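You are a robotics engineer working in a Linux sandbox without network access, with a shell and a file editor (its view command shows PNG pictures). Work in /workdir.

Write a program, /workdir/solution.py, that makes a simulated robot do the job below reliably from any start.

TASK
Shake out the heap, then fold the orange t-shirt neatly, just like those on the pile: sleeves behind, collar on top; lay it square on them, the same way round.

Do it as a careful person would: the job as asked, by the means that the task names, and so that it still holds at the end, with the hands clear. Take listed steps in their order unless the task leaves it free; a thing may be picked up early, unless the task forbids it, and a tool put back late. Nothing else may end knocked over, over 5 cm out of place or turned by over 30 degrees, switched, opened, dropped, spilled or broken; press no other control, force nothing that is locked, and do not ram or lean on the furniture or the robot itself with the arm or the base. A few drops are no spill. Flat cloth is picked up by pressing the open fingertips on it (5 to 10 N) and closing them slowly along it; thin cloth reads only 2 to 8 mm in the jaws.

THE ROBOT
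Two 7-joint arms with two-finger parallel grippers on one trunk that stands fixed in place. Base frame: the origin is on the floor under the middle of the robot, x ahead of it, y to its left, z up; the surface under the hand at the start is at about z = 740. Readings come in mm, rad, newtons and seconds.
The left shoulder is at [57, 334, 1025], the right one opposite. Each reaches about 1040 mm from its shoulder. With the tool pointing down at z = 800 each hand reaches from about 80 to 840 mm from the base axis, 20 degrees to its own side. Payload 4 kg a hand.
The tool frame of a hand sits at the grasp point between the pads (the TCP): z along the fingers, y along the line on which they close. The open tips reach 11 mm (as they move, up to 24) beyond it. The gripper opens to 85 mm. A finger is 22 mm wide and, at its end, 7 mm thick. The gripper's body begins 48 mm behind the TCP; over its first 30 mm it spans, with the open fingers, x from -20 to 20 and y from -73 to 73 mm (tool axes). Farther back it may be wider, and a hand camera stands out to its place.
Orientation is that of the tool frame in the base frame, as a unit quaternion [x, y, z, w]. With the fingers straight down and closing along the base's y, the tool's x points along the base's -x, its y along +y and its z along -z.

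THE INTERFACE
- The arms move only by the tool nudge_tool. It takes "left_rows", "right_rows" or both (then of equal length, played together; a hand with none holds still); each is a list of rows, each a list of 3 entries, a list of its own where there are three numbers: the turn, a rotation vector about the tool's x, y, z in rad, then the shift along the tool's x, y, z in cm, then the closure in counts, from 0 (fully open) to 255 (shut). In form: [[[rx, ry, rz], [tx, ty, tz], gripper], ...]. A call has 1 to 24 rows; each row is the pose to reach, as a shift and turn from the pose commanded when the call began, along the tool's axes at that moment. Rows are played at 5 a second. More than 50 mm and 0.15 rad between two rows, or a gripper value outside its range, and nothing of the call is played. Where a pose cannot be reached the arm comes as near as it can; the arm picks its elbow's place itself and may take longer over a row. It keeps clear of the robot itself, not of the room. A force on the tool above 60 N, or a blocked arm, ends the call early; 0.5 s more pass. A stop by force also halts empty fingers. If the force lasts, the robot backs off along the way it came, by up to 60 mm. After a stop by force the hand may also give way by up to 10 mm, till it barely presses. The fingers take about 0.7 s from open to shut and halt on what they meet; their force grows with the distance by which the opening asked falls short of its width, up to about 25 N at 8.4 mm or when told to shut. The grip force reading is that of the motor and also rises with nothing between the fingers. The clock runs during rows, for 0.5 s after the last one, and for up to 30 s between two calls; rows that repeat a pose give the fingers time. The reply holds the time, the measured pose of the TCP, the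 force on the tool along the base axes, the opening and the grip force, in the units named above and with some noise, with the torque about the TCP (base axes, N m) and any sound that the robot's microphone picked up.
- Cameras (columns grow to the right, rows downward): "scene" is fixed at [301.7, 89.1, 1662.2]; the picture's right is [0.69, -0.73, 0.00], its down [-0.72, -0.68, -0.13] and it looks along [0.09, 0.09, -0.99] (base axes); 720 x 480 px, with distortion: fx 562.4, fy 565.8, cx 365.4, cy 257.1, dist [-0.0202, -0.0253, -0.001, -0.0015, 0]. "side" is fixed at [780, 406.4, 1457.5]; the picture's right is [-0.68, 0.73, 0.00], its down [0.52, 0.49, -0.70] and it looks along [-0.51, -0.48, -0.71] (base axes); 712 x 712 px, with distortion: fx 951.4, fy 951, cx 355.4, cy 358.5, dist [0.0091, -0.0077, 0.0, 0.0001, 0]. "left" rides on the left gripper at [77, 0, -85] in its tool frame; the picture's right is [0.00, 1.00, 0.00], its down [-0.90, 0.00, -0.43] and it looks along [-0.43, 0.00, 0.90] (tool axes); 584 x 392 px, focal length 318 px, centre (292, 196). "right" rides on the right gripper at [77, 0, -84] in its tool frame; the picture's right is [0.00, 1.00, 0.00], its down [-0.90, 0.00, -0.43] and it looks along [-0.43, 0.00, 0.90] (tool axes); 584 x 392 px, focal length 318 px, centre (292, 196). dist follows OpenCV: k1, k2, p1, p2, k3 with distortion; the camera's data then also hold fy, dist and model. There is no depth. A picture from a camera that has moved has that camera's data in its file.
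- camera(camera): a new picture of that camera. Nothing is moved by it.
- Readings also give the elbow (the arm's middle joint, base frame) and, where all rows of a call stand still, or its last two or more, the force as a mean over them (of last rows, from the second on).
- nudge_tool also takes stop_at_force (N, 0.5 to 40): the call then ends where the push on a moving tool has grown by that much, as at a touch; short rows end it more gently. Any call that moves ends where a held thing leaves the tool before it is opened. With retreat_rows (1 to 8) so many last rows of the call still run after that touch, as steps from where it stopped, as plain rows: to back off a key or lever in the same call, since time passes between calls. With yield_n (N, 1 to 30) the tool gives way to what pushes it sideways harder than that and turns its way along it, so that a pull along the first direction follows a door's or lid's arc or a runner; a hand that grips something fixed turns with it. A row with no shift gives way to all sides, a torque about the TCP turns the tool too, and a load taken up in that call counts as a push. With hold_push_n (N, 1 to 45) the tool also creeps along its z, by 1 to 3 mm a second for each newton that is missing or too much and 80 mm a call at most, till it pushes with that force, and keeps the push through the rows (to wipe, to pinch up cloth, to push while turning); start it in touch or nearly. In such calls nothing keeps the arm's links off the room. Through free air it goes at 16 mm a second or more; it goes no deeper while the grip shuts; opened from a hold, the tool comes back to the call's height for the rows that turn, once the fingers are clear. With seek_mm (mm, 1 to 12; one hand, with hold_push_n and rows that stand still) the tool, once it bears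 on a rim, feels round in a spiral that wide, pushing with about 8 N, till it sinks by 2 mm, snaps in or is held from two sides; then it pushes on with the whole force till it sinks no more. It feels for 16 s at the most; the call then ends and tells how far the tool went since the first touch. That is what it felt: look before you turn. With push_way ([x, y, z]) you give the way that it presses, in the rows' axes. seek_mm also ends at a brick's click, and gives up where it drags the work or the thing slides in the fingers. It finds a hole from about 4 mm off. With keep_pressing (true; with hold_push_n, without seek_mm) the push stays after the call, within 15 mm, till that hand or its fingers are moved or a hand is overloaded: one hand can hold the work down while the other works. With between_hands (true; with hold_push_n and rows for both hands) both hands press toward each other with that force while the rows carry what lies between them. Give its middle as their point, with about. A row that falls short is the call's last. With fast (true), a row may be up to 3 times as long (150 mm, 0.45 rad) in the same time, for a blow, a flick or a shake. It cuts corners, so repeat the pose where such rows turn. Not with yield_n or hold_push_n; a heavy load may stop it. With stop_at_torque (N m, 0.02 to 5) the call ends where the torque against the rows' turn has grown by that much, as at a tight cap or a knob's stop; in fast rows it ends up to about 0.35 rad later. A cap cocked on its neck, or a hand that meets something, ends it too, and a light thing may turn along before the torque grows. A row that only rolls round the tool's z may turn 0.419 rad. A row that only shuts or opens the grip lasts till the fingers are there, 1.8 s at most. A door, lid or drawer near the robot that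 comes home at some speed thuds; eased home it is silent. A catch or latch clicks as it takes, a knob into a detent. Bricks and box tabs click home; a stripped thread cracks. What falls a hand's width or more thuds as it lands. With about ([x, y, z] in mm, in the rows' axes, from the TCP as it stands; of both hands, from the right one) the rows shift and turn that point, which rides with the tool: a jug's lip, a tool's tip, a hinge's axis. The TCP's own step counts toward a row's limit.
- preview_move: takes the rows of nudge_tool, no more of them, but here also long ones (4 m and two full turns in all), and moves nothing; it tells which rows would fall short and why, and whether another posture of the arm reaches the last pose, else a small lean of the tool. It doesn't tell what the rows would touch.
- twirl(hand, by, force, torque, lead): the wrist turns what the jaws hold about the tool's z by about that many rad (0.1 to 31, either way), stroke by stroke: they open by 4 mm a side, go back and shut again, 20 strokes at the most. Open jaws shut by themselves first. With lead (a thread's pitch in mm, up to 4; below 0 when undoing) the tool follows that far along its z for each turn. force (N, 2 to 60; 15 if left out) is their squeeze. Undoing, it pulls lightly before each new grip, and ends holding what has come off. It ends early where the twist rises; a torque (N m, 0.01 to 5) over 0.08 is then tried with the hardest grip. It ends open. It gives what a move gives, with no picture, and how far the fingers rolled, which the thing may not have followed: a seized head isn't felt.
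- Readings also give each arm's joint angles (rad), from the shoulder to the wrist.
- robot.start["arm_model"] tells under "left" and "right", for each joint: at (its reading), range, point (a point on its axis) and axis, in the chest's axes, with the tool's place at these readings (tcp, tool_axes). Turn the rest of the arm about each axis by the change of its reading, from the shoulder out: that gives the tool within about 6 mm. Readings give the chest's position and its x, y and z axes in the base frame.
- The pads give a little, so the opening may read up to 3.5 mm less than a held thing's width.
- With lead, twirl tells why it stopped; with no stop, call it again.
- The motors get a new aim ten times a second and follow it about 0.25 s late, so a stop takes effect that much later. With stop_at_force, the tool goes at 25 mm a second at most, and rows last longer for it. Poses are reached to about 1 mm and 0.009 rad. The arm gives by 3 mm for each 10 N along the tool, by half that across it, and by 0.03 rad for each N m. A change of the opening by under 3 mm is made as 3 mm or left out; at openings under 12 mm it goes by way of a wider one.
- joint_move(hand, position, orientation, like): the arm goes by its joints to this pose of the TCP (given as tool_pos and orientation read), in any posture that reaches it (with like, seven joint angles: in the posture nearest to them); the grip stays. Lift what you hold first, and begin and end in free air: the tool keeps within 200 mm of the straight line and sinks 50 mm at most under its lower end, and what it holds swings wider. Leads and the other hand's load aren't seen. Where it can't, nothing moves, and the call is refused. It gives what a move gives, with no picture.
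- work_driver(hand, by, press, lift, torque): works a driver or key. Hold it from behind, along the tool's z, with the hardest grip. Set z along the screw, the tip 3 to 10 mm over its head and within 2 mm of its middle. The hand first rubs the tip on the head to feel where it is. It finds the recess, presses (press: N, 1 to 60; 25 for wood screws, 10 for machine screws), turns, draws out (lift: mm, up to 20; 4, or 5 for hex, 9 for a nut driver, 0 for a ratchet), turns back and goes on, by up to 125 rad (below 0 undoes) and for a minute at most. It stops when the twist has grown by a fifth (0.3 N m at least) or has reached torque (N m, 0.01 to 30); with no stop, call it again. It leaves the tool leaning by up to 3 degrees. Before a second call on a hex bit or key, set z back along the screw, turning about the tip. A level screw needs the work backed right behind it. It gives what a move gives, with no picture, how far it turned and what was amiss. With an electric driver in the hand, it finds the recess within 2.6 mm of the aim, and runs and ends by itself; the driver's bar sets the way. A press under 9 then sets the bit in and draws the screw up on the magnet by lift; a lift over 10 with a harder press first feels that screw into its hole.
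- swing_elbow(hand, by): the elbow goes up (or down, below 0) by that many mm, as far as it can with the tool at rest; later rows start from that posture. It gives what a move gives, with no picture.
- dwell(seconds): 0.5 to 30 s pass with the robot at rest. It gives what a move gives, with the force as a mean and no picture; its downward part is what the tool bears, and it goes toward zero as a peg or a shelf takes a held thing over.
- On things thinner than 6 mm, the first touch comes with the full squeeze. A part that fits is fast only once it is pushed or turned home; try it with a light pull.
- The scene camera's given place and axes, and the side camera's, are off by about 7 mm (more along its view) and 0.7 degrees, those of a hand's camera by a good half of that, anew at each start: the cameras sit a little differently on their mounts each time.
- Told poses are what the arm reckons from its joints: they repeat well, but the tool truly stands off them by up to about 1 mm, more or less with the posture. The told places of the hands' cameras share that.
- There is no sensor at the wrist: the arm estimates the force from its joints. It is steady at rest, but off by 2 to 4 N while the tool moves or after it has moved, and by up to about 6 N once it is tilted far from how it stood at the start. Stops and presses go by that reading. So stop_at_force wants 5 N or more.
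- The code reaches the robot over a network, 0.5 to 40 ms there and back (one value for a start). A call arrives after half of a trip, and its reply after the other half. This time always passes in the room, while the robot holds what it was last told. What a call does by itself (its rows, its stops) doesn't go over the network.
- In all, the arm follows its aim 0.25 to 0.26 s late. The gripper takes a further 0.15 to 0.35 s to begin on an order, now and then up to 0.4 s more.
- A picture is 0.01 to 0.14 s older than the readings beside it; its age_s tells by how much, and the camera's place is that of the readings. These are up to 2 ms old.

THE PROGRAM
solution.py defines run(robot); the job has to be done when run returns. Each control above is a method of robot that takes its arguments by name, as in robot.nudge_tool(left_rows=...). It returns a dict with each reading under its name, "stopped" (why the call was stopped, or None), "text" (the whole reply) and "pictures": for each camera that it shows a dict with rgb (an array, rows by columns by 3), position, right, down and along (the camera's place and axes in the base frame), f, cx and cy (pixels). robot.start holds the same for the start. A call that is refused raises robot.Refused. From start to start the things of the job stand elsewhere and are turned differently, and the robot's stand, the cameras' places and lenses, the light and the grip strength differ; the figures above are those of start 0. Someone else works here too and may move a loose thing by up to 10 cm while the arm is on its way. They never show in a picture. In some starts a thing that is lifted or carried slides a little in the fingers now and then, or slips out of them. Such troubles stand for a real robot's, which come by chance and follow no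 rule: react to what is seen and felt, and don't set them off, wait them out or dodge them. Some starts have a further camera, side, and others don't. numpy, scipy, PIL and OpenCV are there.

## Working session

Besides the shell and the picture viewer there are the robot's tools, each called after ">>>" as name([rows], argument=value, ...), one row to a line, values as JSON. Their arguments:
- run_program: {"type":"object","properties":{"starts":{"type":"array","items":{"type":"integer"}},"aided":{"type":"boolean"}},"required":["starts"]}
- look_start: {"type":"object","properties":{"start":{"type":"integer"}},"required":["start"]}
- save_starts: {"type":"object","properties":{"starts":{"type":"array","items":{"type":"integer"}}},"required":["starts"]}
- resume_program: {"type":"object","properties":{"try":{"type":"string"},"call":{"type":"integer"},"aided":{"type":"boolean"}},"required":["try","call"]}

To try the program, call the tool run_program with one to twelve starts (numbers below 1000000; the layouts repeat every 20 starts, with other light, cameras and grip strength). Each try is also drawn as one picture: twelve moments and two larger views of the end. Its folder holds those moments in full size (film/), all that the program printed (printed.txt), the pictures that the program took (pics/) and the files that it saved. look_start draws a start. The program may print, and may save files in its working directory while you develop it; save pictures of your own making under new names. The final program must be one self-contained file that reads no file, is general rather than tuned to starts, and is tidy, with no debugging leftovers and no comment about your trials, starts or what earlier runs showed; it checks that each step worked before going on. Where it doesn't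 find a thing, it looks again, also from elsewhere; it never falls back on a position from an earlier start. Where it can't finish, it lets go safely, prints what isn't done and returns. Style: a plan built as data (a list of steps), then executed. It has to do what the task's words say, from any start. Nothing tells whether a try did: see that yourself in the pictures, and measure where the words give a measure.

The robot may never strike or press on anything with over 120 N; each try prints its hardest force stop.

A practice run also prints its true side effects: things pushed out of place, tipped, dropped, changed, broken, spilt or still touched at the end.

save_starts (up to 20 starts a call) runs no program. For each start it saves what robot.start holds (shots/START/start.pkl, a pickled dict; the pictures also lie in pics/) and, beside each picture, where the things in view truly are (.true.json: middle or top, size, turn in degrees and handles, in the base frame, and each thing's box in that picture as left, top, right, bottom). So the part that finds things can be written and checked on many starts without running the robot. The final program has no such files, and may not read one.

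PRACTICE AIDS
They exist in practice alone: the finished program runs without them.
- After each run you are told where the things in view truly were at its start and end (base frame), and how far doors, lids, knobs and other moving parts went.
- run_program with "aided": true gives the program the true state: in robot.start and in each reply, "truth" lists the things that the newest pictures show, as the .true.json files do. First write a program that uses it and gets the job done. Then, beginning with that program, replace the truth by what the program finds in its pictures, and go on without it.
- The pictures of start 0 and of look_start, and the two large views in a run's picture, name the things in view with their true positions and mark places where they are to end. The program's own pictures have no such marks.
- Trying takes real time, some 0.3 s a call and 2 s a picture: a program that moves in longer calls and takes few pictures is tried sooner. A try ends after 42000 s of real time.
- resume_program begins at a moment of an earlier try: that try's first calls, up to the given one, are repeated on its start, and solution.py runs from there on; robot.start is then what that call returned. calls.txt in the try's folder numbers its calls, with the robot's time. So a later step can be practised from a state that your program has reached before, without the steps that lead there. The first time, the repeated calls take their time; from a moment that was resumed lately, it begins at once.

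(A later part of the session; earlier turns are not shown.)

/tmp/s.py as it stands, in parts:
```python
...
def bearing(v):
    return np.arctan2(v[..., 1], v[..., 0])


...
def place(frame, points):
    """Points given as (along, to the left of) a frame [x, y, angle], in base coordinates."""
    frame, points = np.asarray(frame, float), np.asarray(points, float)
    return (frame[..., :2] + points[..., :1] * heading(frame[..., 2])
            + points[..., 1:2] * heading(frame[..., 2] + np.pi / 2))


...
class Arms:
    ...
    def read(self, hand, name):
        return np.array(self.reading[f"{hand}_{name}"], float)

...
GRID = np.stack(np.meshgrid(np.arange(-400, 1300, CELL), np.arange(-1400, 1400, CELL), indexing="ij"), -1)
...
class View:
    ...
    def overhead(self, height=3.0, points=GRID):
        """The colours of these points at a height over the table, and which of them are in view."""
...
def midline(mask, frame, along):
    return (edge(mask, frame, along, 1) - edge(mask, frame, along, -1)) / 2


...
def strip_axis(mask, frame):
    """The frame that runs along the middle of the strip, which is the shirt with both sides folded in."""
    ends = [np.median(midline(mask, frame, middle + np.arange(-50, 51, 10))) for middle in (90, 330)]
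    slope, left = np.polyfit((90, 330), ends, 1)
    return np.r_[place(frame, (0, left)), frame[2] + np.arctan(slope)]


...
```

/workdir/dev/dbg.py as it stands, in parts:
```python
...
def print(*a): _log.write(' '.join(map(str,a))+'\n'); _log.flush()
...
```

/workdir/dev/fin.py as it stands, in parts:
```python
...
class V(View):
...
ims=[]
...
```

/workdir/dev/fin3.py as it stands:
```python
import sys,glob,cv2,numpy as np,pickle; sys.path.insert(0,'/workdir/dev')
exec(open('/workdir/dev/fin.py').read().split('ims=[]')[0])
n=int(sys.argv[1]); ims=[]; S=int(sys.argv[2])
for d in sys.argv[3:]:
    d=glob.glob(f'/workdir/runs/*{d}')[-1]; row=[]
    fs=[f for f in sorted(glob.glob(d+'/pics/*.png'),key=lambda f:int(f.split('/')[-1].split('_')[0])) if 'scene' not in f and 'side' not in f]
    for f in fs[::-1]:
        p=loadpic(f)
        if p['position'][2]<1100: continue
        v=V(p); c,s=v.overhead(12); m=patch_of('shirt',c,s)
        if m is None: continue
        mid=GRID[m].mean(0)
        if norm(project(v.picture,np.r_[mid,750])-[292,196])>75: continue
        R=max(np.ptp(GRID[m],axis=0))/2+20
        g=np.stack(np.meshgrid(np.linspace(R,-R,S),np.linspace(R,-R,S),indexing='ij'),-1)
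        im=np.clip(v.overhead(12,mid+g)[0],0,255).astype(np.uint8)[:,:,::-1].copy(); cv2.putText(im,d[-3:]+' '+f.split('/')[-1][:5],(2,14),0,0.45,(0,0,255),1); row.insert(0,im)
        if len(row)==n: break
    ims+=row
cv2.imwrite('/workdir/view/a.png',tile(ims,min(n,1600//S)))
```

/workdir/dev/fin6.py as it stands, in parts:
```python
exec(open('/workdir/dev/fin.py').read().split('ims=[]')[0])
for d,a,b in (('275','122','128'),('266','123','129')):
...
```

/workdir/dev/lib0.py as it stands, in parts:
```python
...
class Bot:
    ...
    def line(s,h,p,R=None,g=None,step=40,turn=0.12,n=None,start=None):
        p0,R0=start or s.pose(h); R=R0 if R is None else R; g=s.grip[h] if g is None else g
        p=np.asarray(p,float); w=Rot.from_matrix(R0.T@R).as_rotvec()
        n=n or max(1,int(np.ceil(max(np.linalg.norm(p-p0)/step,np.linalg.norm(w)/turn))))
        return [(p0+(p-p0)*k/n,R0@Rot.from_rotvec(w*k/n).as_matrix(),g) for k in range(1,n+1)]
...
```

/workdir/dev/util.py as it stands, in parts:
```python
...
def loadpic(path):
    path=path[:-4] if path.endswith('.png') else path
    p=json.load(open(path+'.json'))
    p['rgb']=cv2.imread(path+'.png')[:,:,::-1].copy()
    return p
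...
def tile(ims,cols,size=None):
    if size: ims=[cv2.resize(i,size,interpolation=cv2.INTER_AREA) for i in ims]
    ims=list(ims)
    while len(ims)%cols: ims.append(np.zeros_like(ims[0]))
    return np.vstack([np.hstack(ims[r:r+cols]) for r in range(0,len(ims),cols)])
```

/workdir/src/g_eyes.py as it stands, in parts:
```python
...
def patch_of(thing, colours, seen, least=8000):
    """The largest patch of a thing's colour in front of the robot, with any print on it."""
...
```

>>> run_program(starts=[280,283,284,287,291,292,293,296,285,295,297,282])

```text
start 280: the program ran to its end; ended at 445 s after 149 calls; force stops 0; side effects: none; picture: runs/062_start280/film.png
truly, at the start (base frame, mm): small orange t-shirt middle [448.0, 87.0, 772.0], its own corners (two of the hem, then the upper outer ends) [[527.0, 85.0, 741.0], [454.0, 83.0, 741.0], [408.0, 190.0, 741.0], [496.0, 6.0, 741.0]], the middle of its top edge [366.0, 118.0, 745.0], 20% lying open; folded teal t-shirt middle [461.0, -328.0, 783.0], turned -82.0 degrees; folded blue t-shirt middle [472.0, -320.0, 762.0], turned -85.0 degrees; linen board middle [465.0, -322.0, 746.0], turned -84.0 degrees; squeezer cone middle [451.0, 319.0, 773.0], turned -87.0 degrees; squeezer beaker middle [490.0, 425.0, 787.0], turned -87.0 degrees; pip ring middle [538.0, 324.0, 759.0], turned -87.0 degrees; squeezer cover middle [641.0, 326.0, 785.0], turned -87.0 degrees; squeezer board middle [553.0, 381.0, 746.0], turned -87.0 degrees; squeezer strainer middle [615.0, 438.0, 765.0], turned -87.0 degrees
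truly, at the end (base frame, mm): small orange t-shirt middle [451.0, -332.0, 805.0], its own corners (two of the hem, then the upper outer ends) [[521.0, -296.0, 803.0], [523.0, -347.0, 806.0], [467.0, -370.0, 803.0], [448.0, -261.0, 804.0]], the middle of its top edge [563.0, -306.0, 795.0], 28% lying open; folded teal t-shirt middle [461.0, -328.0, 783.0], turned -82.0 degrees; squeezer beaker middle [490.0, 425.0, 787.0], turned -87.0 degrees; squeezer cone middle [451.0, 319.0, 773.0], turned -87.0 degrees; folded blue t-shirt middle [472.0, -320.0, 762.0], turned -85.0 degrees; linen board middle [465.0, -322.0, 746.0], turned -84.0 degrees; pip ring middle [538.0, 324.0, 759.0], turned -87.0 degrees; squeezer board middle [553.0, 381.0, 746.0], turned -87.0 degrees; squeezer strainer middle [615.0, 438.0, 765.0], turned -87.0 degrees; squeezer cover middle [641.0, 326.0, 785.0], turned -87.0 degrees
The orange t-shirt lies folded on the pile.

start 283: the program ran to its end; ended at 445 s after 156 calls; force stops 0; side effects: none; picture: runs/062_start283/film.png
truly, at the start (base frame, mm): small orange t-shirt middle [605.0, 123.0, 772.0], its own corners (two of the hem, then the upper outer ends) [[677.0, 157.0, 741.0], [613.0, 122.0, 741.0], [522.0, 195.0, 741.0], [685.0, 73.0, 741.0]], the middle of its top edge [519.0, 112.0, 745.0], 20% lying open; squeezer cone middle [568.0, 357.0, 773.0], turned -91.0 degrees; squeezer beaker middle [616.0, 460.0, 787.0], turned -91.0 degrees; pip ring middle [655.0, 355.0, 759.0], turned -91.0 degrees; folded teal t-shirt middle [549.0, -294.0, 783.0], turned -68.0 degrees; folded blue t-shirt middle [557.0, -287.0, 762.0], turned -71.0 degrees; squeezer board middle [674.0, 411.0, 746.0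], turned -91.0 degrees; linen board middle [552.0, -288.0, 746.0], turned -70.0 degrees; squeezer cover middle [758.0, 349.0, 785.0], turned -91.0 degrees; squeezer strainer middle [741.0, 462.0, 765.0], turned -91.0 degrees
truly, at the end (base frame, mm): small orange t-shirt middle [540.0, -297.0, 805.0], its own corners (two of the hem, then the upper outer ends) [[605.0, -253.0, 802.0], [606.0, -304.0, 802.0], [570.0, -315.0, 808.0], [539.0, -231.0, 803.0]], the middle of its top edge [647.0, -253.0, 796.0], 29% lying open; folded teal t-shirt middle [549.0, -294.0, 783.0], turned -68.0 degrees; squeezer cone middle [568.0, 357.0, 773.0], turned -91.0 degrees; squeezer beaker middle [616.0, 460.0, 787.0], turned -91.0 degrees; folded blue t-shirt middle [557.0, -287.0, 762.0], turned -71.0 degrees; linen board middle [552.0, -288.0, 746.0], turned -70.0 degrees; pip ring middle [655.0, 355.0, 759.0], turned -91.0 degrees
While about to fold the second sleeve behind: the shirt seems to have been moved
The orange t-shirt lies folded on the pile.

start 284: the program ran to its end; ended at 347 s after 138 calls; force stops 0; side effects: none; picture: runs/062_start284/film.png
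truly, at the start (base frame, mm): small orange t-shirt middle [501.0, 236.0, 772.0], its own corners (two of the hem, then the upper outer ends) [[580.0, 227.0, 741.0], [507.0, 231.0, 741.0], [468.0, 341.0, 741.0], [543.0, 151.0, 741.0]], the middle of its top edge [422.0, 271.0, 745.0], 21% lying open; squeezer cone middle [507.0, 463.0, 773.0], turned -90.0 degrees; pip ring middle [594.0, 462.0, 759.0], turned -90.0 degrees; squeezer beaker middle [553.0, 566.0, 787.0], turned -90.0 degrees; squeezer cover middle [697.0, 457.0, 785.0], turned -90.0 degrees; squeezer board middle [613.0, 518.0, 746.0], turned -90.0 degrees; squeezer strainer middle [678.0, 570.0, 765.0], turned -90.0 degrees; folded teal t-shirt middle [492.0, -274.0, 783.0], turned -105.0 degrees; folded blue t-shirt middle [502.0, -274.0, 762.0], turned -108.0 degrees; linen board middle [498.0, -271.0, 746.0], turned -106.0 degrees
truly, at the end (base frame, mm): small orange t-shirt middle [480.0, -269.0, 806.0], its own corners (two of the hem, then the upper outer ends) [[555.0, -272.0, 803.0], [518.0, -344.0, 809.0], [500.0, -309.0, 800.0], [521.0, -230.0, 802.0]], the middle of its top edge [592.0, -306.0, 795.0], 27% lying open; squeezer cone middle [507.0, 463.0, 773.0], turned -90.0 degrees; folded teal t-shirt middle [492.0, -274.0, 783.0], turned -105.0 degrees; folded blue t-shirt middle [502.0, -275.0, 762.0], turned -108.0 degrees; squeezer beaker middle [553.0, 566.0, 787.0], turned -90.0 degrees; pip ring middle [594.0, 462.0, 759.0], turned -90.0 degrees; linen board middle [498.0, -271.0, 746.0], turned -106.0 degrees; squeezer board middle [613.0, 518.0, 746.0], turned -90.0 degrees; squeezer cover middle [697.0, 457.0, 785.0], turned -90.0 degrees
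The orange t-shirt lies folded on the pile.

start 287: the program ran to its end; ended at 385 s after 153 calls; force stops 0; side effects: none; picture: runs/062_start287/film.png
truly, at the start (base frame, mm): small orange t-shirt middle [392.0, -386.0, 772.0], its own corners (two of the hem, then the upper outer ends) [[465.0, -417.0, 741.0], [397.0, -392.0, 741.0], [391.0, -276.0, 741.0], [408.0, -480.0, 741.0]], the middle of its top edge [327.0, -329.0, 745.0], 21% lying open; squeezer cone middle [428.0, -94.0, 773.0], turned -91.0 degrees; squeezer beaker middle [475.0, 9.0, 787.0], turned -91.0 degrees; pip ring middle [515.0, -96.0, 759.0], turned -91.0 degrees; squeezer board middle [534.0, -41.0, 746.0], turned -91.0 degrees; folded teal t-shirt middle [361.0, -743.0, 783.0], turned -90.0 degrees; squeezer cover middle [618.0, -102.0, 785.0], turned -91.0 degrees; folded blue t-shirt middle [371.0, -740.0, 762.0], turned -93.0 degrees; squeezer strainer middle [600.0, 11.0, 765.0], turned -91.0 degrees; linen board middle [366.0, -739.0, 746.0], turned -91.0 degrees
truly, at the end (base frame, mm): small orange t-shirt middle [350.0, -748.0, 806.0], its own corners (two of the hem, then the upper outer ends) [[423.0, -723.0, 801.0], [421.0, -776.0, 803.0], [369.0, -797.0, 809.0], [364.0, -701.0, 809.0]], the middle of its top edge [467.0, -745.0, 795.0], 28% lying open; folded teal t-shirt middle [361.0, -743.0, 783.0], turned -90.0 degrees
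The orange t-shirt lies folded on the pile.

start 291: the program ran to its end; ended at 1474 s after 533 calls; force stops 0; side effects: none; picture: runs/062_start291/film.png
truly, at the start (base frame, mm): small orange t-shirt middle [407.0, 59.0, 772.0], its own corners (two of the hem, then the upper outer ends) [[486.0, 58.0, 741.0], [414.0, 55.0, 741.0], [365.0, 161.0, 741.0], [457.0, -22.0, 741.0]], the middle of its top edge [325.0, 88.0, 745.0], 20% lying open; squeezer beaker middle [554.0, 431.0, 787.0], turned -95.0 degrees; squeezer cone middle [499.0, 331.0, 773.0], turned -95.0 degrees; pip ring middle [586.0, 323.0, 759.0], turned -95.0 degrees; squeezer board middle [609.0, 377.0, 746.0], turned -95.0 degrees; squeezer cover middle [688.0, 309.0, 785.0], turned -95.0 degrees; squeezer strainer middle [679.0, 424.0, 765.0], turned -95.0 degrees; folded teal t-shirt middle [384.0, -392.0, 783.0], turned -109.0 degrees; folded blue t-shirt middle [393.0, -393.0, 762.0], turned -112.0 degrees; linen board middle [390.0, -389.0, 746.0], turned -110.0 degrees
truly, at the end (base frame, mm): small orange t-shirt middle [371.0, -386.0, 806.0], its own corners (two of the hem, then the upper outer ends) [[449.0, -386.0, 802.0], [435.0, -431.0, 800.0], [361.0, -390.0, 803.0], [419.0, -319.0, 807.0]], the middle of its top edge [480.0, -433.0, 795.0], 28% lying open; folded teal t-shirt middle [384.0, -392.0, 783.0], turned -109.0 degrees; folded blue t-shirt middle [393.0, -393.0, 762.0], turned -112.0 degrees; linen board middle [390.0, -389.0, 746.0], turned -110.0 degrees; squeezer cone middle [499.0, 331.0, 773.0], turned -95.0 degrees; squeezer beaker middle [554.0, 431.0, 787.0], turned -95.0 degrees; pip ring middle [586.0, 323.0, 759.0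], turned -95.0 degrees; squeezer board middle [609.0, 377.0, 746.0], turned -95.0 degrees; squeezer strainer middle [679.0, 424.0, 765.0], turned -95.0 degrees
While about to bring the shirt within reach of both hands: the shirt has its collar off the middle
While about to lay it on the pile: the shirt has a part sticking out
While about to shake out the heap: the shirt did not come open
The orange t-shirt lies folded on the pile.

start 292: the program ran to its end; ended at 395 s after 147 calls; force stops 0; side effects: none; picture: runs/062_start292/film.png
truly, at the start (base frame, mm): small orange t-shirt middle [395.0, 395.0, 772.0], its own corners (two of the hem, then the upper outer ends) [[474.0, 387.0, 741.0], [401.0, 390.0, 741.0], [361.0, 499.0, 741.0], [437.0, 310.0, 741.0]], the middle of its top edge [315.0, 430.0, 745.0], 21% lying open; folded teal t-shirt middle [421.0, -41.0, 783.0], turned -80.0 degrees; folded blue t-shirt middle [432.0, -29.0, 762.0], turned -83.0 degrees; linen board middle [425.0, -36.0, 746.0], turned -81.0 degrees; squeezer cone middle [433.0, 629.0, 773.0], turned -90.0 degrees; pip ring middle [520.0, 628.0, 759.0], turned -90.0 degrees; squeezer beaker middle [479.0, 732.0, 787.0], turned -90.0 degrees; squeezer cover middle [623.0, 623.0, 785.0], turned -90.0 degrees; squeezer board middle [539.0, 684.0, 746.0], turned -90.0 degrees
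truly, at the end (base frame, mm): small orange t-shirt middle [404.0, -42.0, 806.0], its own corners (two of the hem, then the upper outer ends) [[481.0, -3.0, 800.0], [473.0, -56.0, 802.0], [417.0, -76.0, 809.0], [392.0, 38.0, 801.0]], the middle of its top edge [522.0, -16.0, 796.0], 27% lying open; squeezer cone middle [433.0, 629.0, 773.0], turned -90.0 degrees; pip ring middle [520.0, 628.0, 759.0], turned -90.0 degrees; squeezer cover middle [623.0, 623.0, 785.0], turned -90.0 degrees; squeezer beaker middle [479.0, 732.0, 787.0], turned -90.0 degrees
The orange t-shirt lies folded on the pile.

start 293: the program ran to its end; ended at 354 s after 131 calls; force stops 0; side effects: none; picture: runs/062_start293/film.png
truly, at the start (base frame, mm): small orange t-shirt middle [469.0, 25.0, 772.0], its own corners (two of the hem, then the upper outer ends) [[545.0, 49.0, 741.0], [477.0, 23.0, 741.0], [397.0, 108.0, 741.0], [542.0, -36.0, 741.0]], the middle of its top edge [382.0, 26.0, 745.0], 20% lying open; squeezer cone middle [506.0, 251.0, 773.0], turned -90.0 degrees; folded teal t-shirt middle [476.0, -476.0, 783.0], turned -82.0 degrees; folded blue t-shirt middle [488.0, -466.0, 762.0], turned -85.0 degrees; linen board middle [481.0, -471.0, 746.0], turned -83.0 degrees; squeezer beaker middle [550.0, 356.0, 787.0], turned -90.0 degrees; pip ring middle [593.0, 252.0, 759.0], turned -90.0 degrees; squeezer board middle [611.0, 308.0, 746.0], turned -90.0 degrees; squeezer cover middle [696.0, 249.0, 785.0], turned -90.0 degrees
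truly, at the end (base frame, mm): small orange t-shirt middle [467.0, -477.0, 806.0], its own corners (two of the hem, then the upper outer ends) [[525.0, -424.0, 801.0], [539.0, -483.0, 801.0], [492.0, -509.0, 808.0], [459.0, -424.0, 811.0]], the middle of its top edge [584.0, -463.0, 795.0], 27% lying open; folded teal t-shirt middle [477.0, -476.0, 783.0], turned -82.0 degrees; folded blue t-shirt middle [488.0, -466.0, 762.0], turned -85.0 degrees; linen board middle [481.0, -471.0, 746.0], turned -83.0 degrees; squeezer beaker middle [550.0, 356.0, 787.0], turned -90.0 degrees; squeezer cone middle [506.0, 251.0, 773.0], turned -90.0 degrees; squeezer board middle [611.0, 308.0, 746.0], turned -90.0 degrees; pip ring middle [593.0, 252.0, 759.0], turned -90.0 degrees; squeezer strainer middle [675.0, 362.0, 765.0], turned -90.0 degrees
The orange t-shirt lies folded on the pile.

start 296: the program ran to its end; ended at 445 s after 159 calls; force stops 0; side effects: none; picture: runs/062_start296/film.png
truly, at the start (base frame, mm): small orange t-shirt middle [641.0, -28.0, 772.0], its own corners (two of the hem, then the upper outer ends) [[713.0, -60.0, 741.0], [645.0, -34.0, 741.0], [642.0, 82.0, 741.0], [654.0, -121.0, 741.0]], the middle of its top edge [577.0, 31.0, 745.0], 21% lying open; folded teal t-shirt middle [607.0, -394.0, 783.0], turned -78.0 degrees; folded blue t-shirt middle [617.0, -383.0, 762.0], turned -81.0 degrees; linen board middle [611.0, -389.0, 746.0], turned -79.0 degrees; squeezer cone middle [706.0, 285.0, 773.0], turned -94.0 degrees; squeezer beaker middle [757.0, 385.0, 787.0], turned -94.0 degrees
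truly, at the end (base frame, mm): small orange t-shirt middle [600.0, -407.0, 805.0], its own corners (two of the hem, then the upper outer ends) [[664.0, -367.0, 802.0], [678.0, -408.0, 807.0], [630.0, -473.0, 806.0], [611.0, -362.0, 811.0]], the middle of its top edge [709.0, -381.0, 795.0], 28% lying open; folded teal t-shirt middle [607.0, -395.0, 783.0], turned -78.0 degrees; folded blue t-shirt middle [617.0, -383.0, 762.0], turned -81.0 degrees; linen board middle [611.0, -389.0, 746.0], turned -79.0 degrees
While about to fold it in half, collar on top: the fingers did not get down on the cloth: a hand fell short
The orange t-shirt lies folded on the pile.

start 285: the program ran to its end; ended at 372 s after 147 calls; force stops 0; side effects: none; picture: runs/062_start285/film.png
truly, at the start (base frame, mm): small orange t-shirt middle [390.0, -582.0, 772.0], its own corners (two of the hem, then the upper outer ends) [[459.0, -622.0, 741.0], [394.0, -589.0, 741.0], [403.0, -473.0, 741.0], [394.0, -677.0, 741.0]], the middle of its top edge [333.0, -517.0, 745.0], 20% lying open; squeezer cone middle [642.0, -393.0, 773.0], turned -140.0 degrees; pip ring middle [697.0, -460.0, 759.0], turned -140.0 degrees; squeezer cover middle [760.0, -542.0, 785.0], turned -140.0 degrees; squeezer board middle [752.0, -438.0, 746.0], turned -140.0 degrees; squeezer beaker middle [750.0, -361.0, 787.0], turned -140.0 degrees
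truly, at the end (base frame, mm): small orange t-shirt middle [105.0, -816.0, 805.0], its own corners (two of the hem, then the upper outer ends) [[212.0, -791.0, 802.0], [128.0, -880.0, 803.0], [111.0, -872.0, 807.0], [159.0, -766.0, 806.0]], the middle of its top edge [221.0, -870.0, 800.0], 31% lying open; squeezer cone middle [642.0, -393.0, 773.0], turned -140.0 degrees
The orange t-shirt lies folded on the pile.

start 295: the program ran to its end; ended at 1577 s after 610 calls; force stops 0; side effects: none; picture: runs/062_start295/film.png
truly, at the start (base frame, mm): small orange t-shirt middle [530.0, -412.0, 772.0], its own corners (two of the hem, then the upper outer ends) [[572.0, -479.0, 741.0], [530.0, -419.0, 741.0], [592.0, -321.0, 741.0], [489.0, -497.0, 741.0]], the middle of its top edge [509.0, -327.0, 745.0], 21% lying open; folded teal t-shirt middle [210.0, -686.0, 783.0], turned -146.0 degrees; folded blue t-shirt middle [216.0, -695.0, 762.0], turned -148.0 degrees; linen board middle [217.0, -688.0, 746.0], turned -147.0 degrees; squeezer cone middle [748.0, -315.0, 773.0], turned -142.0 degrees
truly, at the end (base frame, mm): small orange t-shirt middle [209.0, -677.0, 807.0], its own corners (two of the hem, then the upper outer ends) [[288.0, -724.0, 805.0], [218.0, -759.0, 805.0], [173.0, -716.0, 802.0], [223.0, -573.0, 813.0]], the middle of its top edge [276.0, -779.0, 795.0], 27% lying open; folded teal t-shirt middle [216.0, -696.0, 783.0], turned -146.0 degrees
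While about to see that it lies neat and square, and stand back: the shirt is wrinkled
While about to shake out the heap: the shirt did not come open
While about to shake out the heap: the shirt did not come open
While about to lay it again if a part is tucked under: the corners of the hem cannot be had
The orange t-shirt lies folded on the pile.

start 297: the program ran to its end; ended at 376 s after 148 calls; force stops 0; side effects: none; picture: runs/062_start297/film.png
truly, at the start (base frame, mm): small orange t-shirt middle [576.0, -528.0, 772.0], its own corners (two of the hem, then the upper outer ends) [[617.0, -596.0, 741.0], [576.0, -536.0, 741.0], [639.0, -438.0, 741.0], [534.0, -613.0, 741.0]], the middle of its top edge [556.0, -443.0, 745.0], 20% lying open; folded teal t-shirt middle [303.0, -740.0, 783.0], turned -139.0 degrees; folded blue t-shirt middle [310.0, -747.0, 762.0], turned -141.0 degrees; linen board middle [310.0, -741.0, 746.0], turned -140.0 degrees
truly, at the end (base frame, mm): small orange t-shirt middle [294.0, -734.0, 805.0], its own corners (two of the hem, then the upper outer ends) [[355.0, -783.0, 802.0], [309.0, -811.0, 804.0], [249.0, -781.0, 809.0], [349.0, -676.0, 802.0]], the middle of its top edge [368.0, -825.0, 795.0], 27% lying open; folded teal t-shirt middle [300.0, -744.0, 783.0], turned -138.0 degrees
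The orange t-shirt lies folded on the pile.

start 282: the program ran to its end; ended at 488 s after 177 calls; force stops 0; side effects: none; picture: runs/062_start282/film.png
truly, at the start (base frame, mm): small orange t-shirt middle [651.0, 142.0, 772.0], its own corners (two of the hem, then the upper outer ends) [[729.0, 158.0, 741.0], [658.0, 140.0, 741.0], [589.0, 233.0, 741.0], [716.0, 74.0, 741.0]], the middle of its top edge [565.0, 154.0, 745.0], 21% lying open; squeezer cone middle [623.0, 419.0, 773.0], turned -83.0 degrees; squeezer beaker middle [655.0, 528.0, 787.0], turned -83.0 degrees; pip ring middle [710.0, 429.0, 759.0], turned -83.0 degrees; squeezer board middle [721.0, 487.0, 746.0], turned -83.0 degrees; squeezer cover middle [812.0, 438.0, 785.0], turned -83.0 degrees; squeezer strainer middle [779.0, 548.0, 765.0], turned -83.0 degrees; folded teal t-shirt middle [692.0, -222.0, 783.0], turned -113.0 degrees; folded blue t-shirt middle [700.0, -218.0, 762.0], turned -116.0 degrees; linen board middle [698.0, -220.0, 746.0], turned -114.0 degrees
truly, at the end (base frame, mm): small orange t-shirt middle [685.0, -220.0, 805.0], its own corners (two of the hem, then the upper outer ends) [[771.0, -224.0, 804.0], [741.0, -278.0, 803.0], [674.0, -297.0, 805.0], [725.0, -162.0, 804.0]], the middle of its top edge [788.0, -261.0, 795.0], 28% lying open; squeezer cone middle [623.0, 419.0, 773.0], turned -83.0 degrees
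The orange t-shirt lies folded on the pile.
```

```bash
cd /workdir && python dev/fin.py 062
```

```text
280 off [ 3. -4.] turn 3.6 size [230. 192.] pile [219. 182.] edges top,left,fold,right [ 5.  7.  5. 10.] flaws [-23. -21. -24. -13. -30. -23.] wr 3.8
282 off [ 3. -1.] turn 0.8 size [221. 193.] pile [218. 183.] edges top,left,fold,right [ 4.  4. -1.  6.] flaws [-18. -20. -23. -11. -24. -23.] wr 4.7
283 off [ 1. -1.] turn -0.5 size [227. 188.] pile [218. 180.] edges top,left,fold,right [5. 4. 4. 4.] flaws [-24. -25. -17. -10. -24. -23.] wr 3.4
284 off [-0.  1.] turn -1.4 size [227. 186.] pile [220. 182.] edges top,left,fold,right [2. 3. 4. 2.] flaws [-24. -27. -16. -12. -22. -21.] wr 4.7
285 off [-1.  3.] turn 2.2 size [231. 205.] pile [216. 179.] edges top,left,fold,right [ 8. 13.  8. 12.] flaws [-22.  -8. -31.  -7. -19. -21.] wr 5.1
287 off [-0. -4.] turn 1.8 size [225. 180.] pile [216. 178.] edges top,left,fold,right [6. 2. 4. 0.] flaws [-22. -33.  -8.  -8. -23. -23.] wr 5.8
291 off [ 1. -2.] turn -3.5 size [234. 199.] pile [224. 186.] edges top,left,fold,right [ 2. 12.  6.  7.] flaws [-19. -14. -30. -12. -35. -17.] wr 5.7
292 off [-1.  2.] turn 3.3 size [227. 184.] pile [219. 182.] edges top,left,fold,right [ 5.  4.  9. -0.] flaws [-24. -29. -15. -11. -25. -25.] wr 4.0
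293 off [3. 2.] turn 3.3 size [224. 186.] pile [216. 178.] edges top,left,fold,right [10.  6.  2.  2.] flaws [-21. -27. -18. -12. -25. -17.] wr 5.6
295 off [2. 5.] turn -3.8 size [228. 191.] pile [219. 180.] edges top,left,fold,right [ 2. 12.  2.  1.] flaws [-25. -22. -23. -12. -26. -23.] wr 9.4
296 off [ 0. -9.] turn 0.9 size [229. 192.] pile [222. 183.] edges top,left,fold,right [ 3. -2.  4. 11.] flaws [-24. -21. -17.  -8. -24. -25.] wr 4.0
297 off [2. 2.] turn -2.6 size [229. 197.] pile [223. 185.] edges top,left,fold,right [ 7. 10. -1.  3.] flaws [-24. -16. -24. -10. -31. -23.] wr 4.4
```

View /workdir/view/a.png

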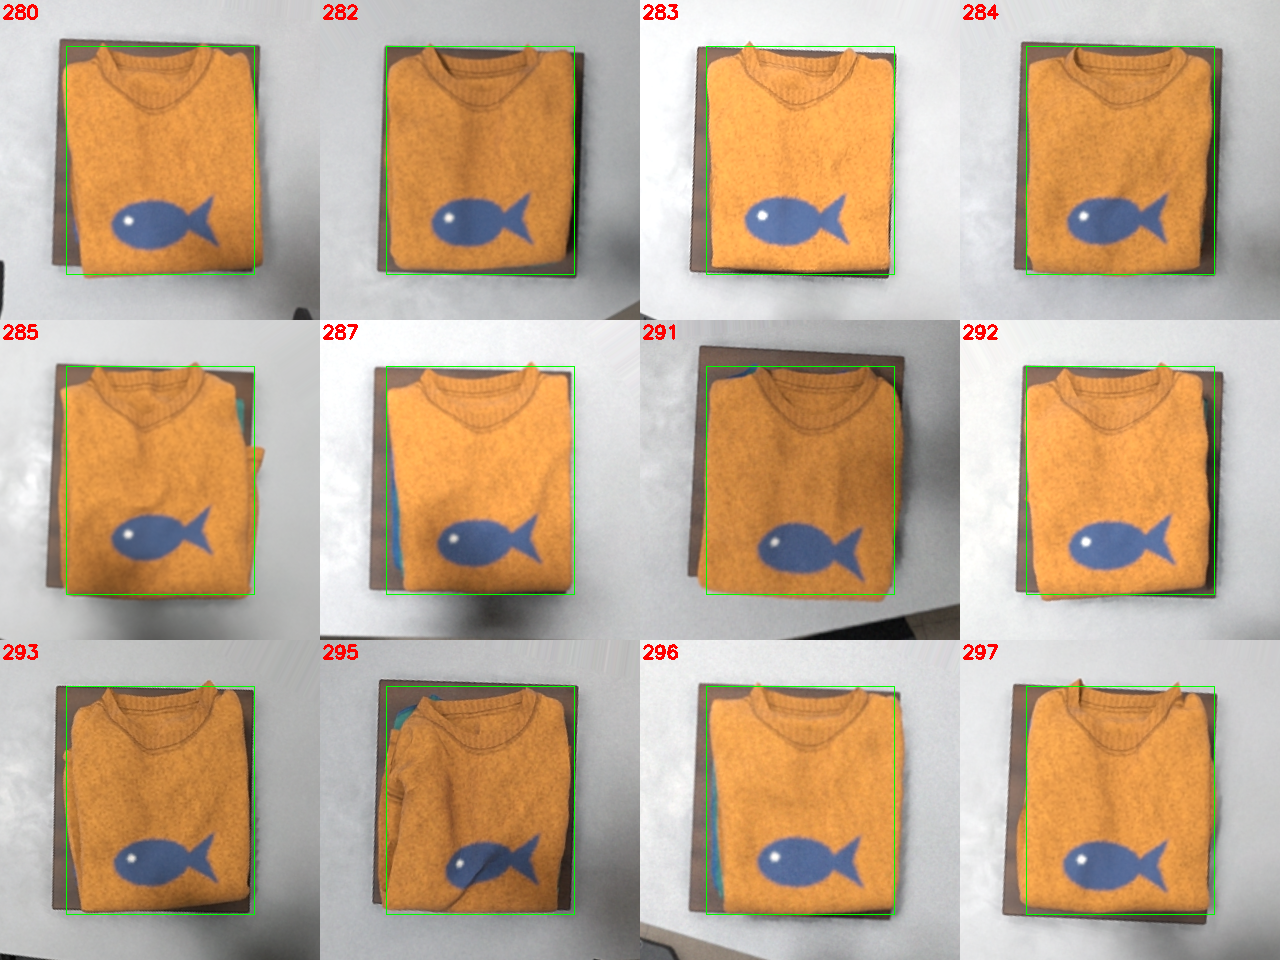

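```bash
cd /workdir && cat runs/062_start295/printed.txt; grep -il "thud\|force" runs/062_*/printed.txt runs/062_*/calls.txt; cmp solution.py runs/062_start282/solution.py && echo same; sed 's#view/a.png#view/b.png#' dev/fin3.py > dev/fin3b.py; python dev/fin3b.py 72 178 062_start295; sed 's#view/a.png#view/c.png#' dev/fin3.py > dev/fin3c.py; python dev/fin3c.py 72 178 062_start291
```

```text
While about to see that it lies neat and square, and stand back: the shirt is wrinkled
While about to shake out the heap: the shirt did not come open
While about to shake out the heap: the shirt did not come open
While about to lay it again if a part is tucked under: the corners of the hem cannot be had
The orange t-shirt lies folded on the pile.
same
```

View /workdir/view/b.png

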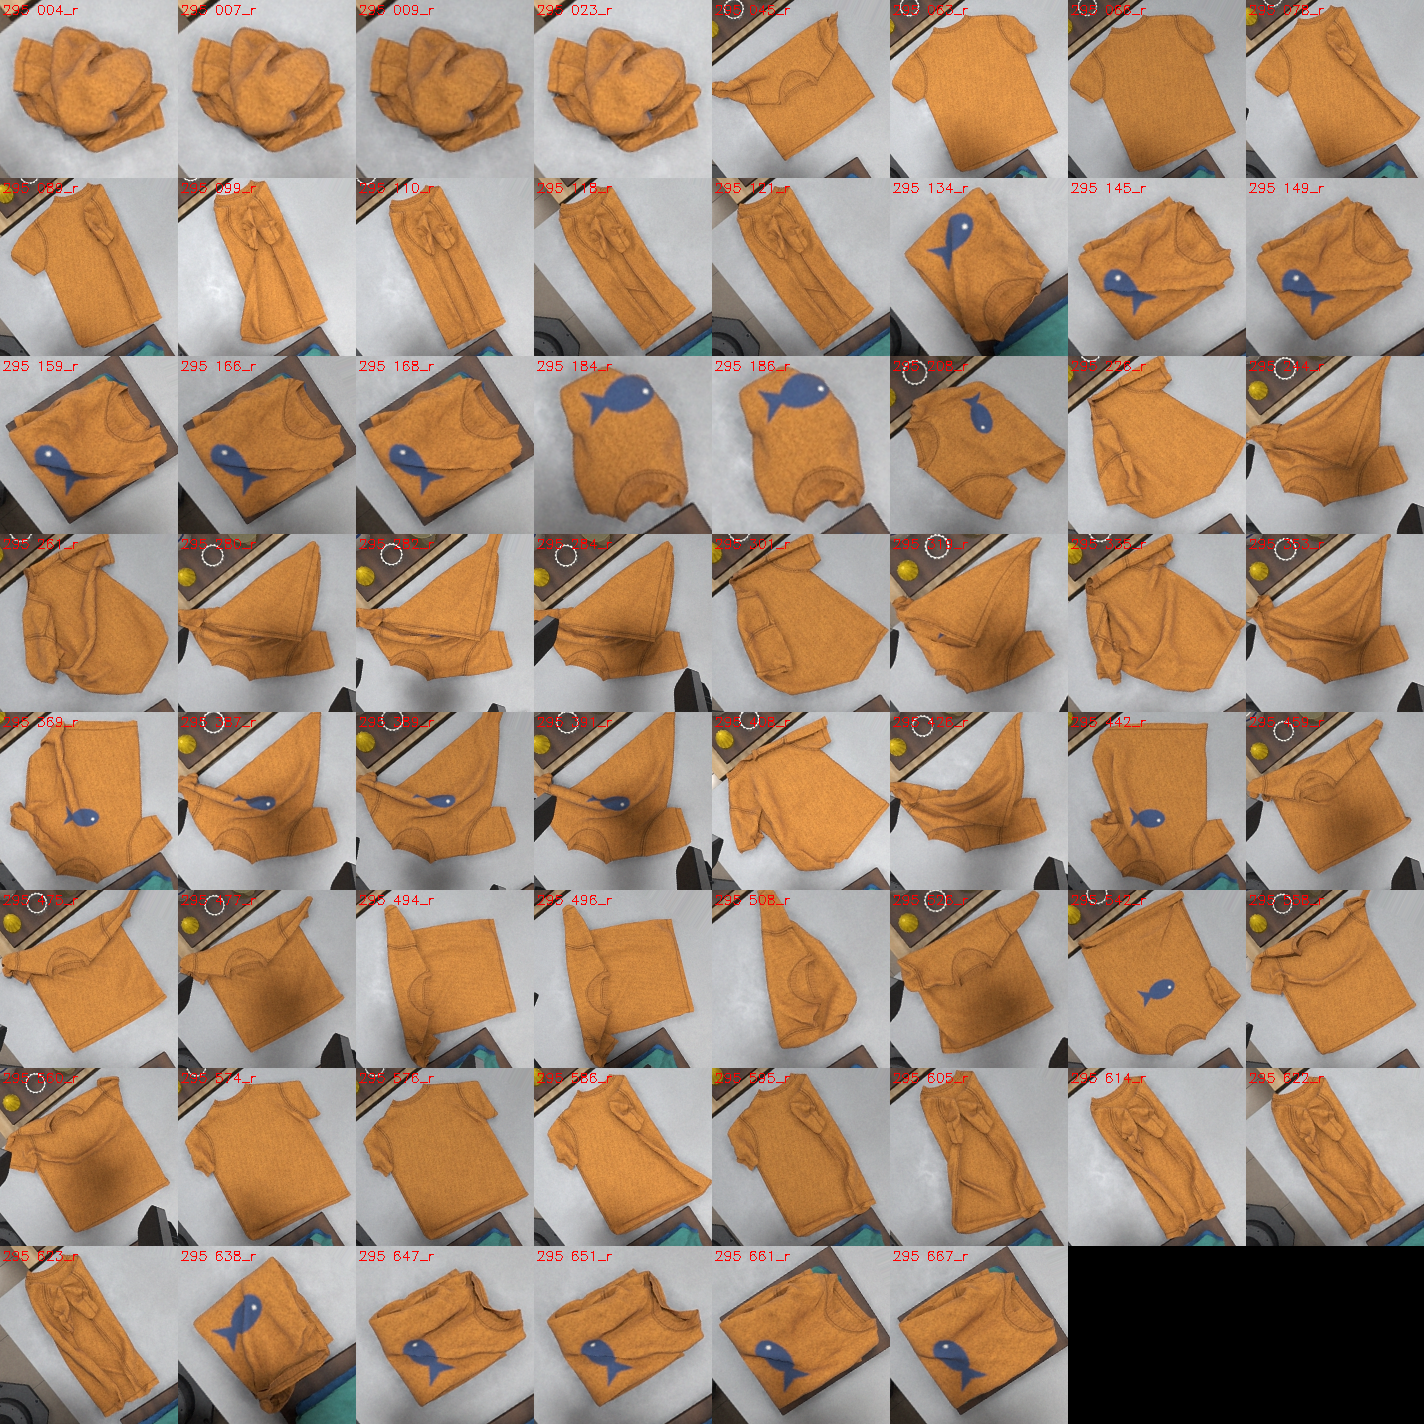

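View /workdir/view/c.png

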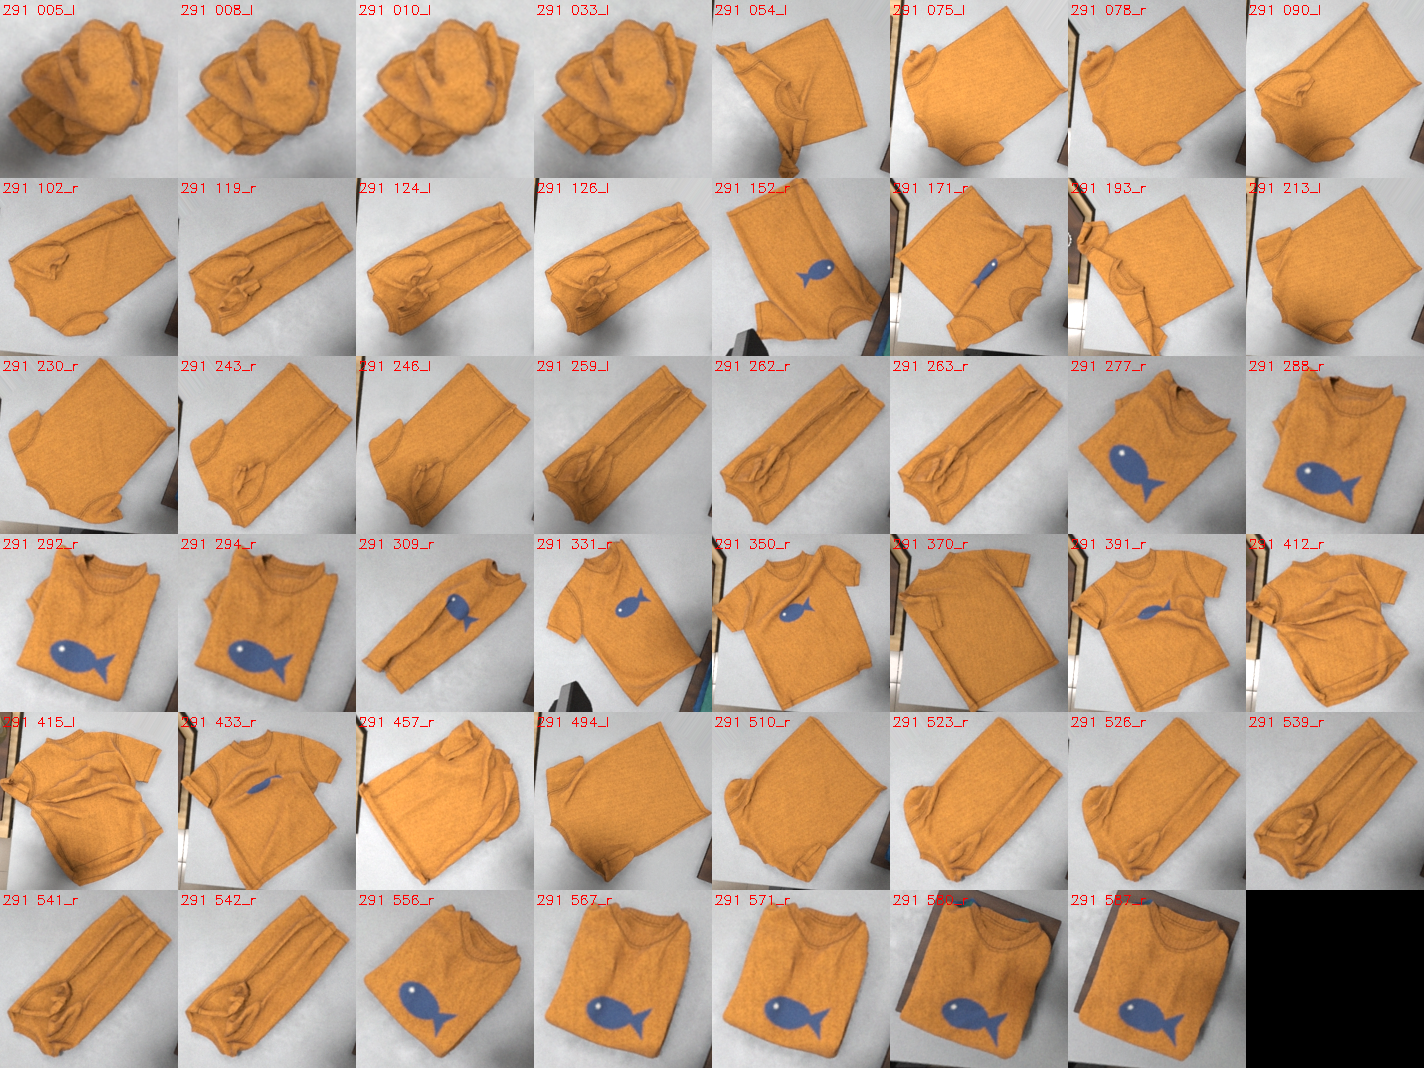

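```bash
cd /workdir && cat > dev/fin7.py <<'EOF'
exec(open('/workdir/dev/fin.py').read().split('ims=[]')[0])
np.set_printoptions(suppress=True,precision=1,linewidth=200); ims=[]
for d,a,b in (('054_start215','110','121'),('061_start275','111','122'),('057_start255','110','121'),('062_start295','110','121'),('062_start295','614','623')):
    for k,g in ((a,[375,-700,0.45]),(b,[305,-575,0.6])):
        f=sorted(glob.glob(f'/workdir/runs/{d}/pics/*_right.png'),key=lambda f:abs(int(f.split('/')[-1][:3])-int(k)))[0]
        v=V(loadpic(f)); c,s=v.overhead(5); m=patch_of('shirt',c,s); cells=GRID[m]; mid=cells.mean(0); u=np.linalg.svd(cells-mid,full_matrices=False)[2][0]; u*=np.sign(u[0])
        fr=np.r_[mid+u*((cells-mid)@u).min(),bearing(u)]; ax=strip_axis(m,fr)
        print(d,k,fr,midline(m,ax,np.arange(25,390,40.)))
        g=np.stack(np.meshgrid(np.arange(470,-40,-1.),np.arange(150,-150,-1.),indexing='ij'),-1)
        im=np.clip(v.overhead(5,place(ax,g))[0],0,255).astype(np.uint8)[:,:,::-1].copy(); cv2.putText(im,d[-3:]+' '+k,(2,14),0,0.5,(0,0,255),1); cv2.line(im,(150,0),(150,510),(0,255,0)); ims.append(im)
cv2.imwrite('/workdir/view/a.png',tile(ims[::2]+ims[1::2],5))
EOF
python dev/fin7.py
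```

```text
054_start215 110 [ 358.3 -682.5    0.4] [-0.5  0.5  0.5  0.5  1.   0.  -0.5  0.5 -0.5 -2.5]
054_start215 121 [ 289.6 -561.6    0.6] [-3.  -2.   0.5  3.   4.   3.5  3.   1.  -0.5 -5. ]
061_start275 111 [ 350.3 -665.6    0.4] [ 1.   1.  -1.  -1.  -1.5 -1.5 -2.  -1.5  0.5  1. ]
061_start275 122 [ 293.4 -565.2    0.6] [-3.5 -0.5 -0.5  0.5  2.   3.   1.5  1.  -0.5 -2. ]
057_start255 110 [ 363.  -711.6    0.5] [ 6.   2.5 -1.  -2.  -3.  -2.5 -3.  -1.5  0.5  0. ]
057_start255 121 [ 316.5 -573.9    0.7] [-6.5 -3.5  2.   3.5  4.5  3.5  1.5 -1.  -2.5 -5. ]
062_start295 110 [ 368.6 -691.4    0.4] [ 0.   0.   0.   0.   0.  -0.5 -1.   0.   0.  -1. ]
062_start295 121 [ 306.4 -579.5    0.6] [-7.  -3.   2.   5.   7.5  6.5  4.5  1.  -2.  -7.5]
062_start295 614 [ 359.3 -716.9    0.6] [ 5.   1.5 -0.5 -3.  -4.5 -6.5 -4.  -1.5  0.5 -0.5]
062_start295 623 [ 300.4 -562.2    0.6] [-5.  -1.5  2.   2.5  2.   2.   1.5  0.   0.  -6. ]
```

```bash
cd /workdir && cmp solution.py runs/062_start282/solution.py && echo same && wc -l solution.py src/*.py && ls dev | tr '\n' ' '
```

```text
same
  1624 solution.py
   142 src/a_geo.py
   123 src/b_arms.py
   188 src/c_see.py
   126 src/d_plan.py
   135 src/e_do.py
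   212 src/f_shape.py
   114 src/g_eyes.py
   227 src/h_tracks.py
   302 src/i_steps.py
    55 src/j_run.py
  3248 total
b.sh brief.py callof.py charts.py dbg.py dbg_old.py e1.py e10.py e11.py e12.py e13.py e14.py e15.py e16.py e17.py e2.py e3.py e4.py e5.py e6.py e7.py e8.py e9.py ed.py f.sh fin.py fin2.py fin3.py fin3b.py fin3c.py fin4.py fin5.py fin6.py fin7.py finals.py five.py g1.py g2.py g3.py h1.py h2.py h3.py h4.py h5.py h6.py k1.py k2.py k3.py k4.py k5.py k6.py k7.py k8.py kin.py lab.py lax.py lay20.py layouts.py lib0.py lib1.py lib1b.py mk.sh mkl.sh none.py off.py p0.py p1.py p2.py p3.py p4.py p5.py p6.py pk.py r.sh room.py s1.py seq.py sh.py shots.py show.py sights.py stages.py strips.py t1.py t2.py t3.py three.py top.py turns.pkl two.py unused.py util.py v1.py v2.py v3.py w1.py w10.py w11.py w12.py w13.py w14.py w15.py w16.py w17.py w18.py w19.py w2.py w20.py w21.py w22.py w3.py w4.py w5.py w6.py w7.py w8.py w9.py x1.py x2.py x3.py x4.py x5.py x6.py x7.py x8.py y1.py z1.py z2.py z3.py z4.py z5.py z6.py 
```

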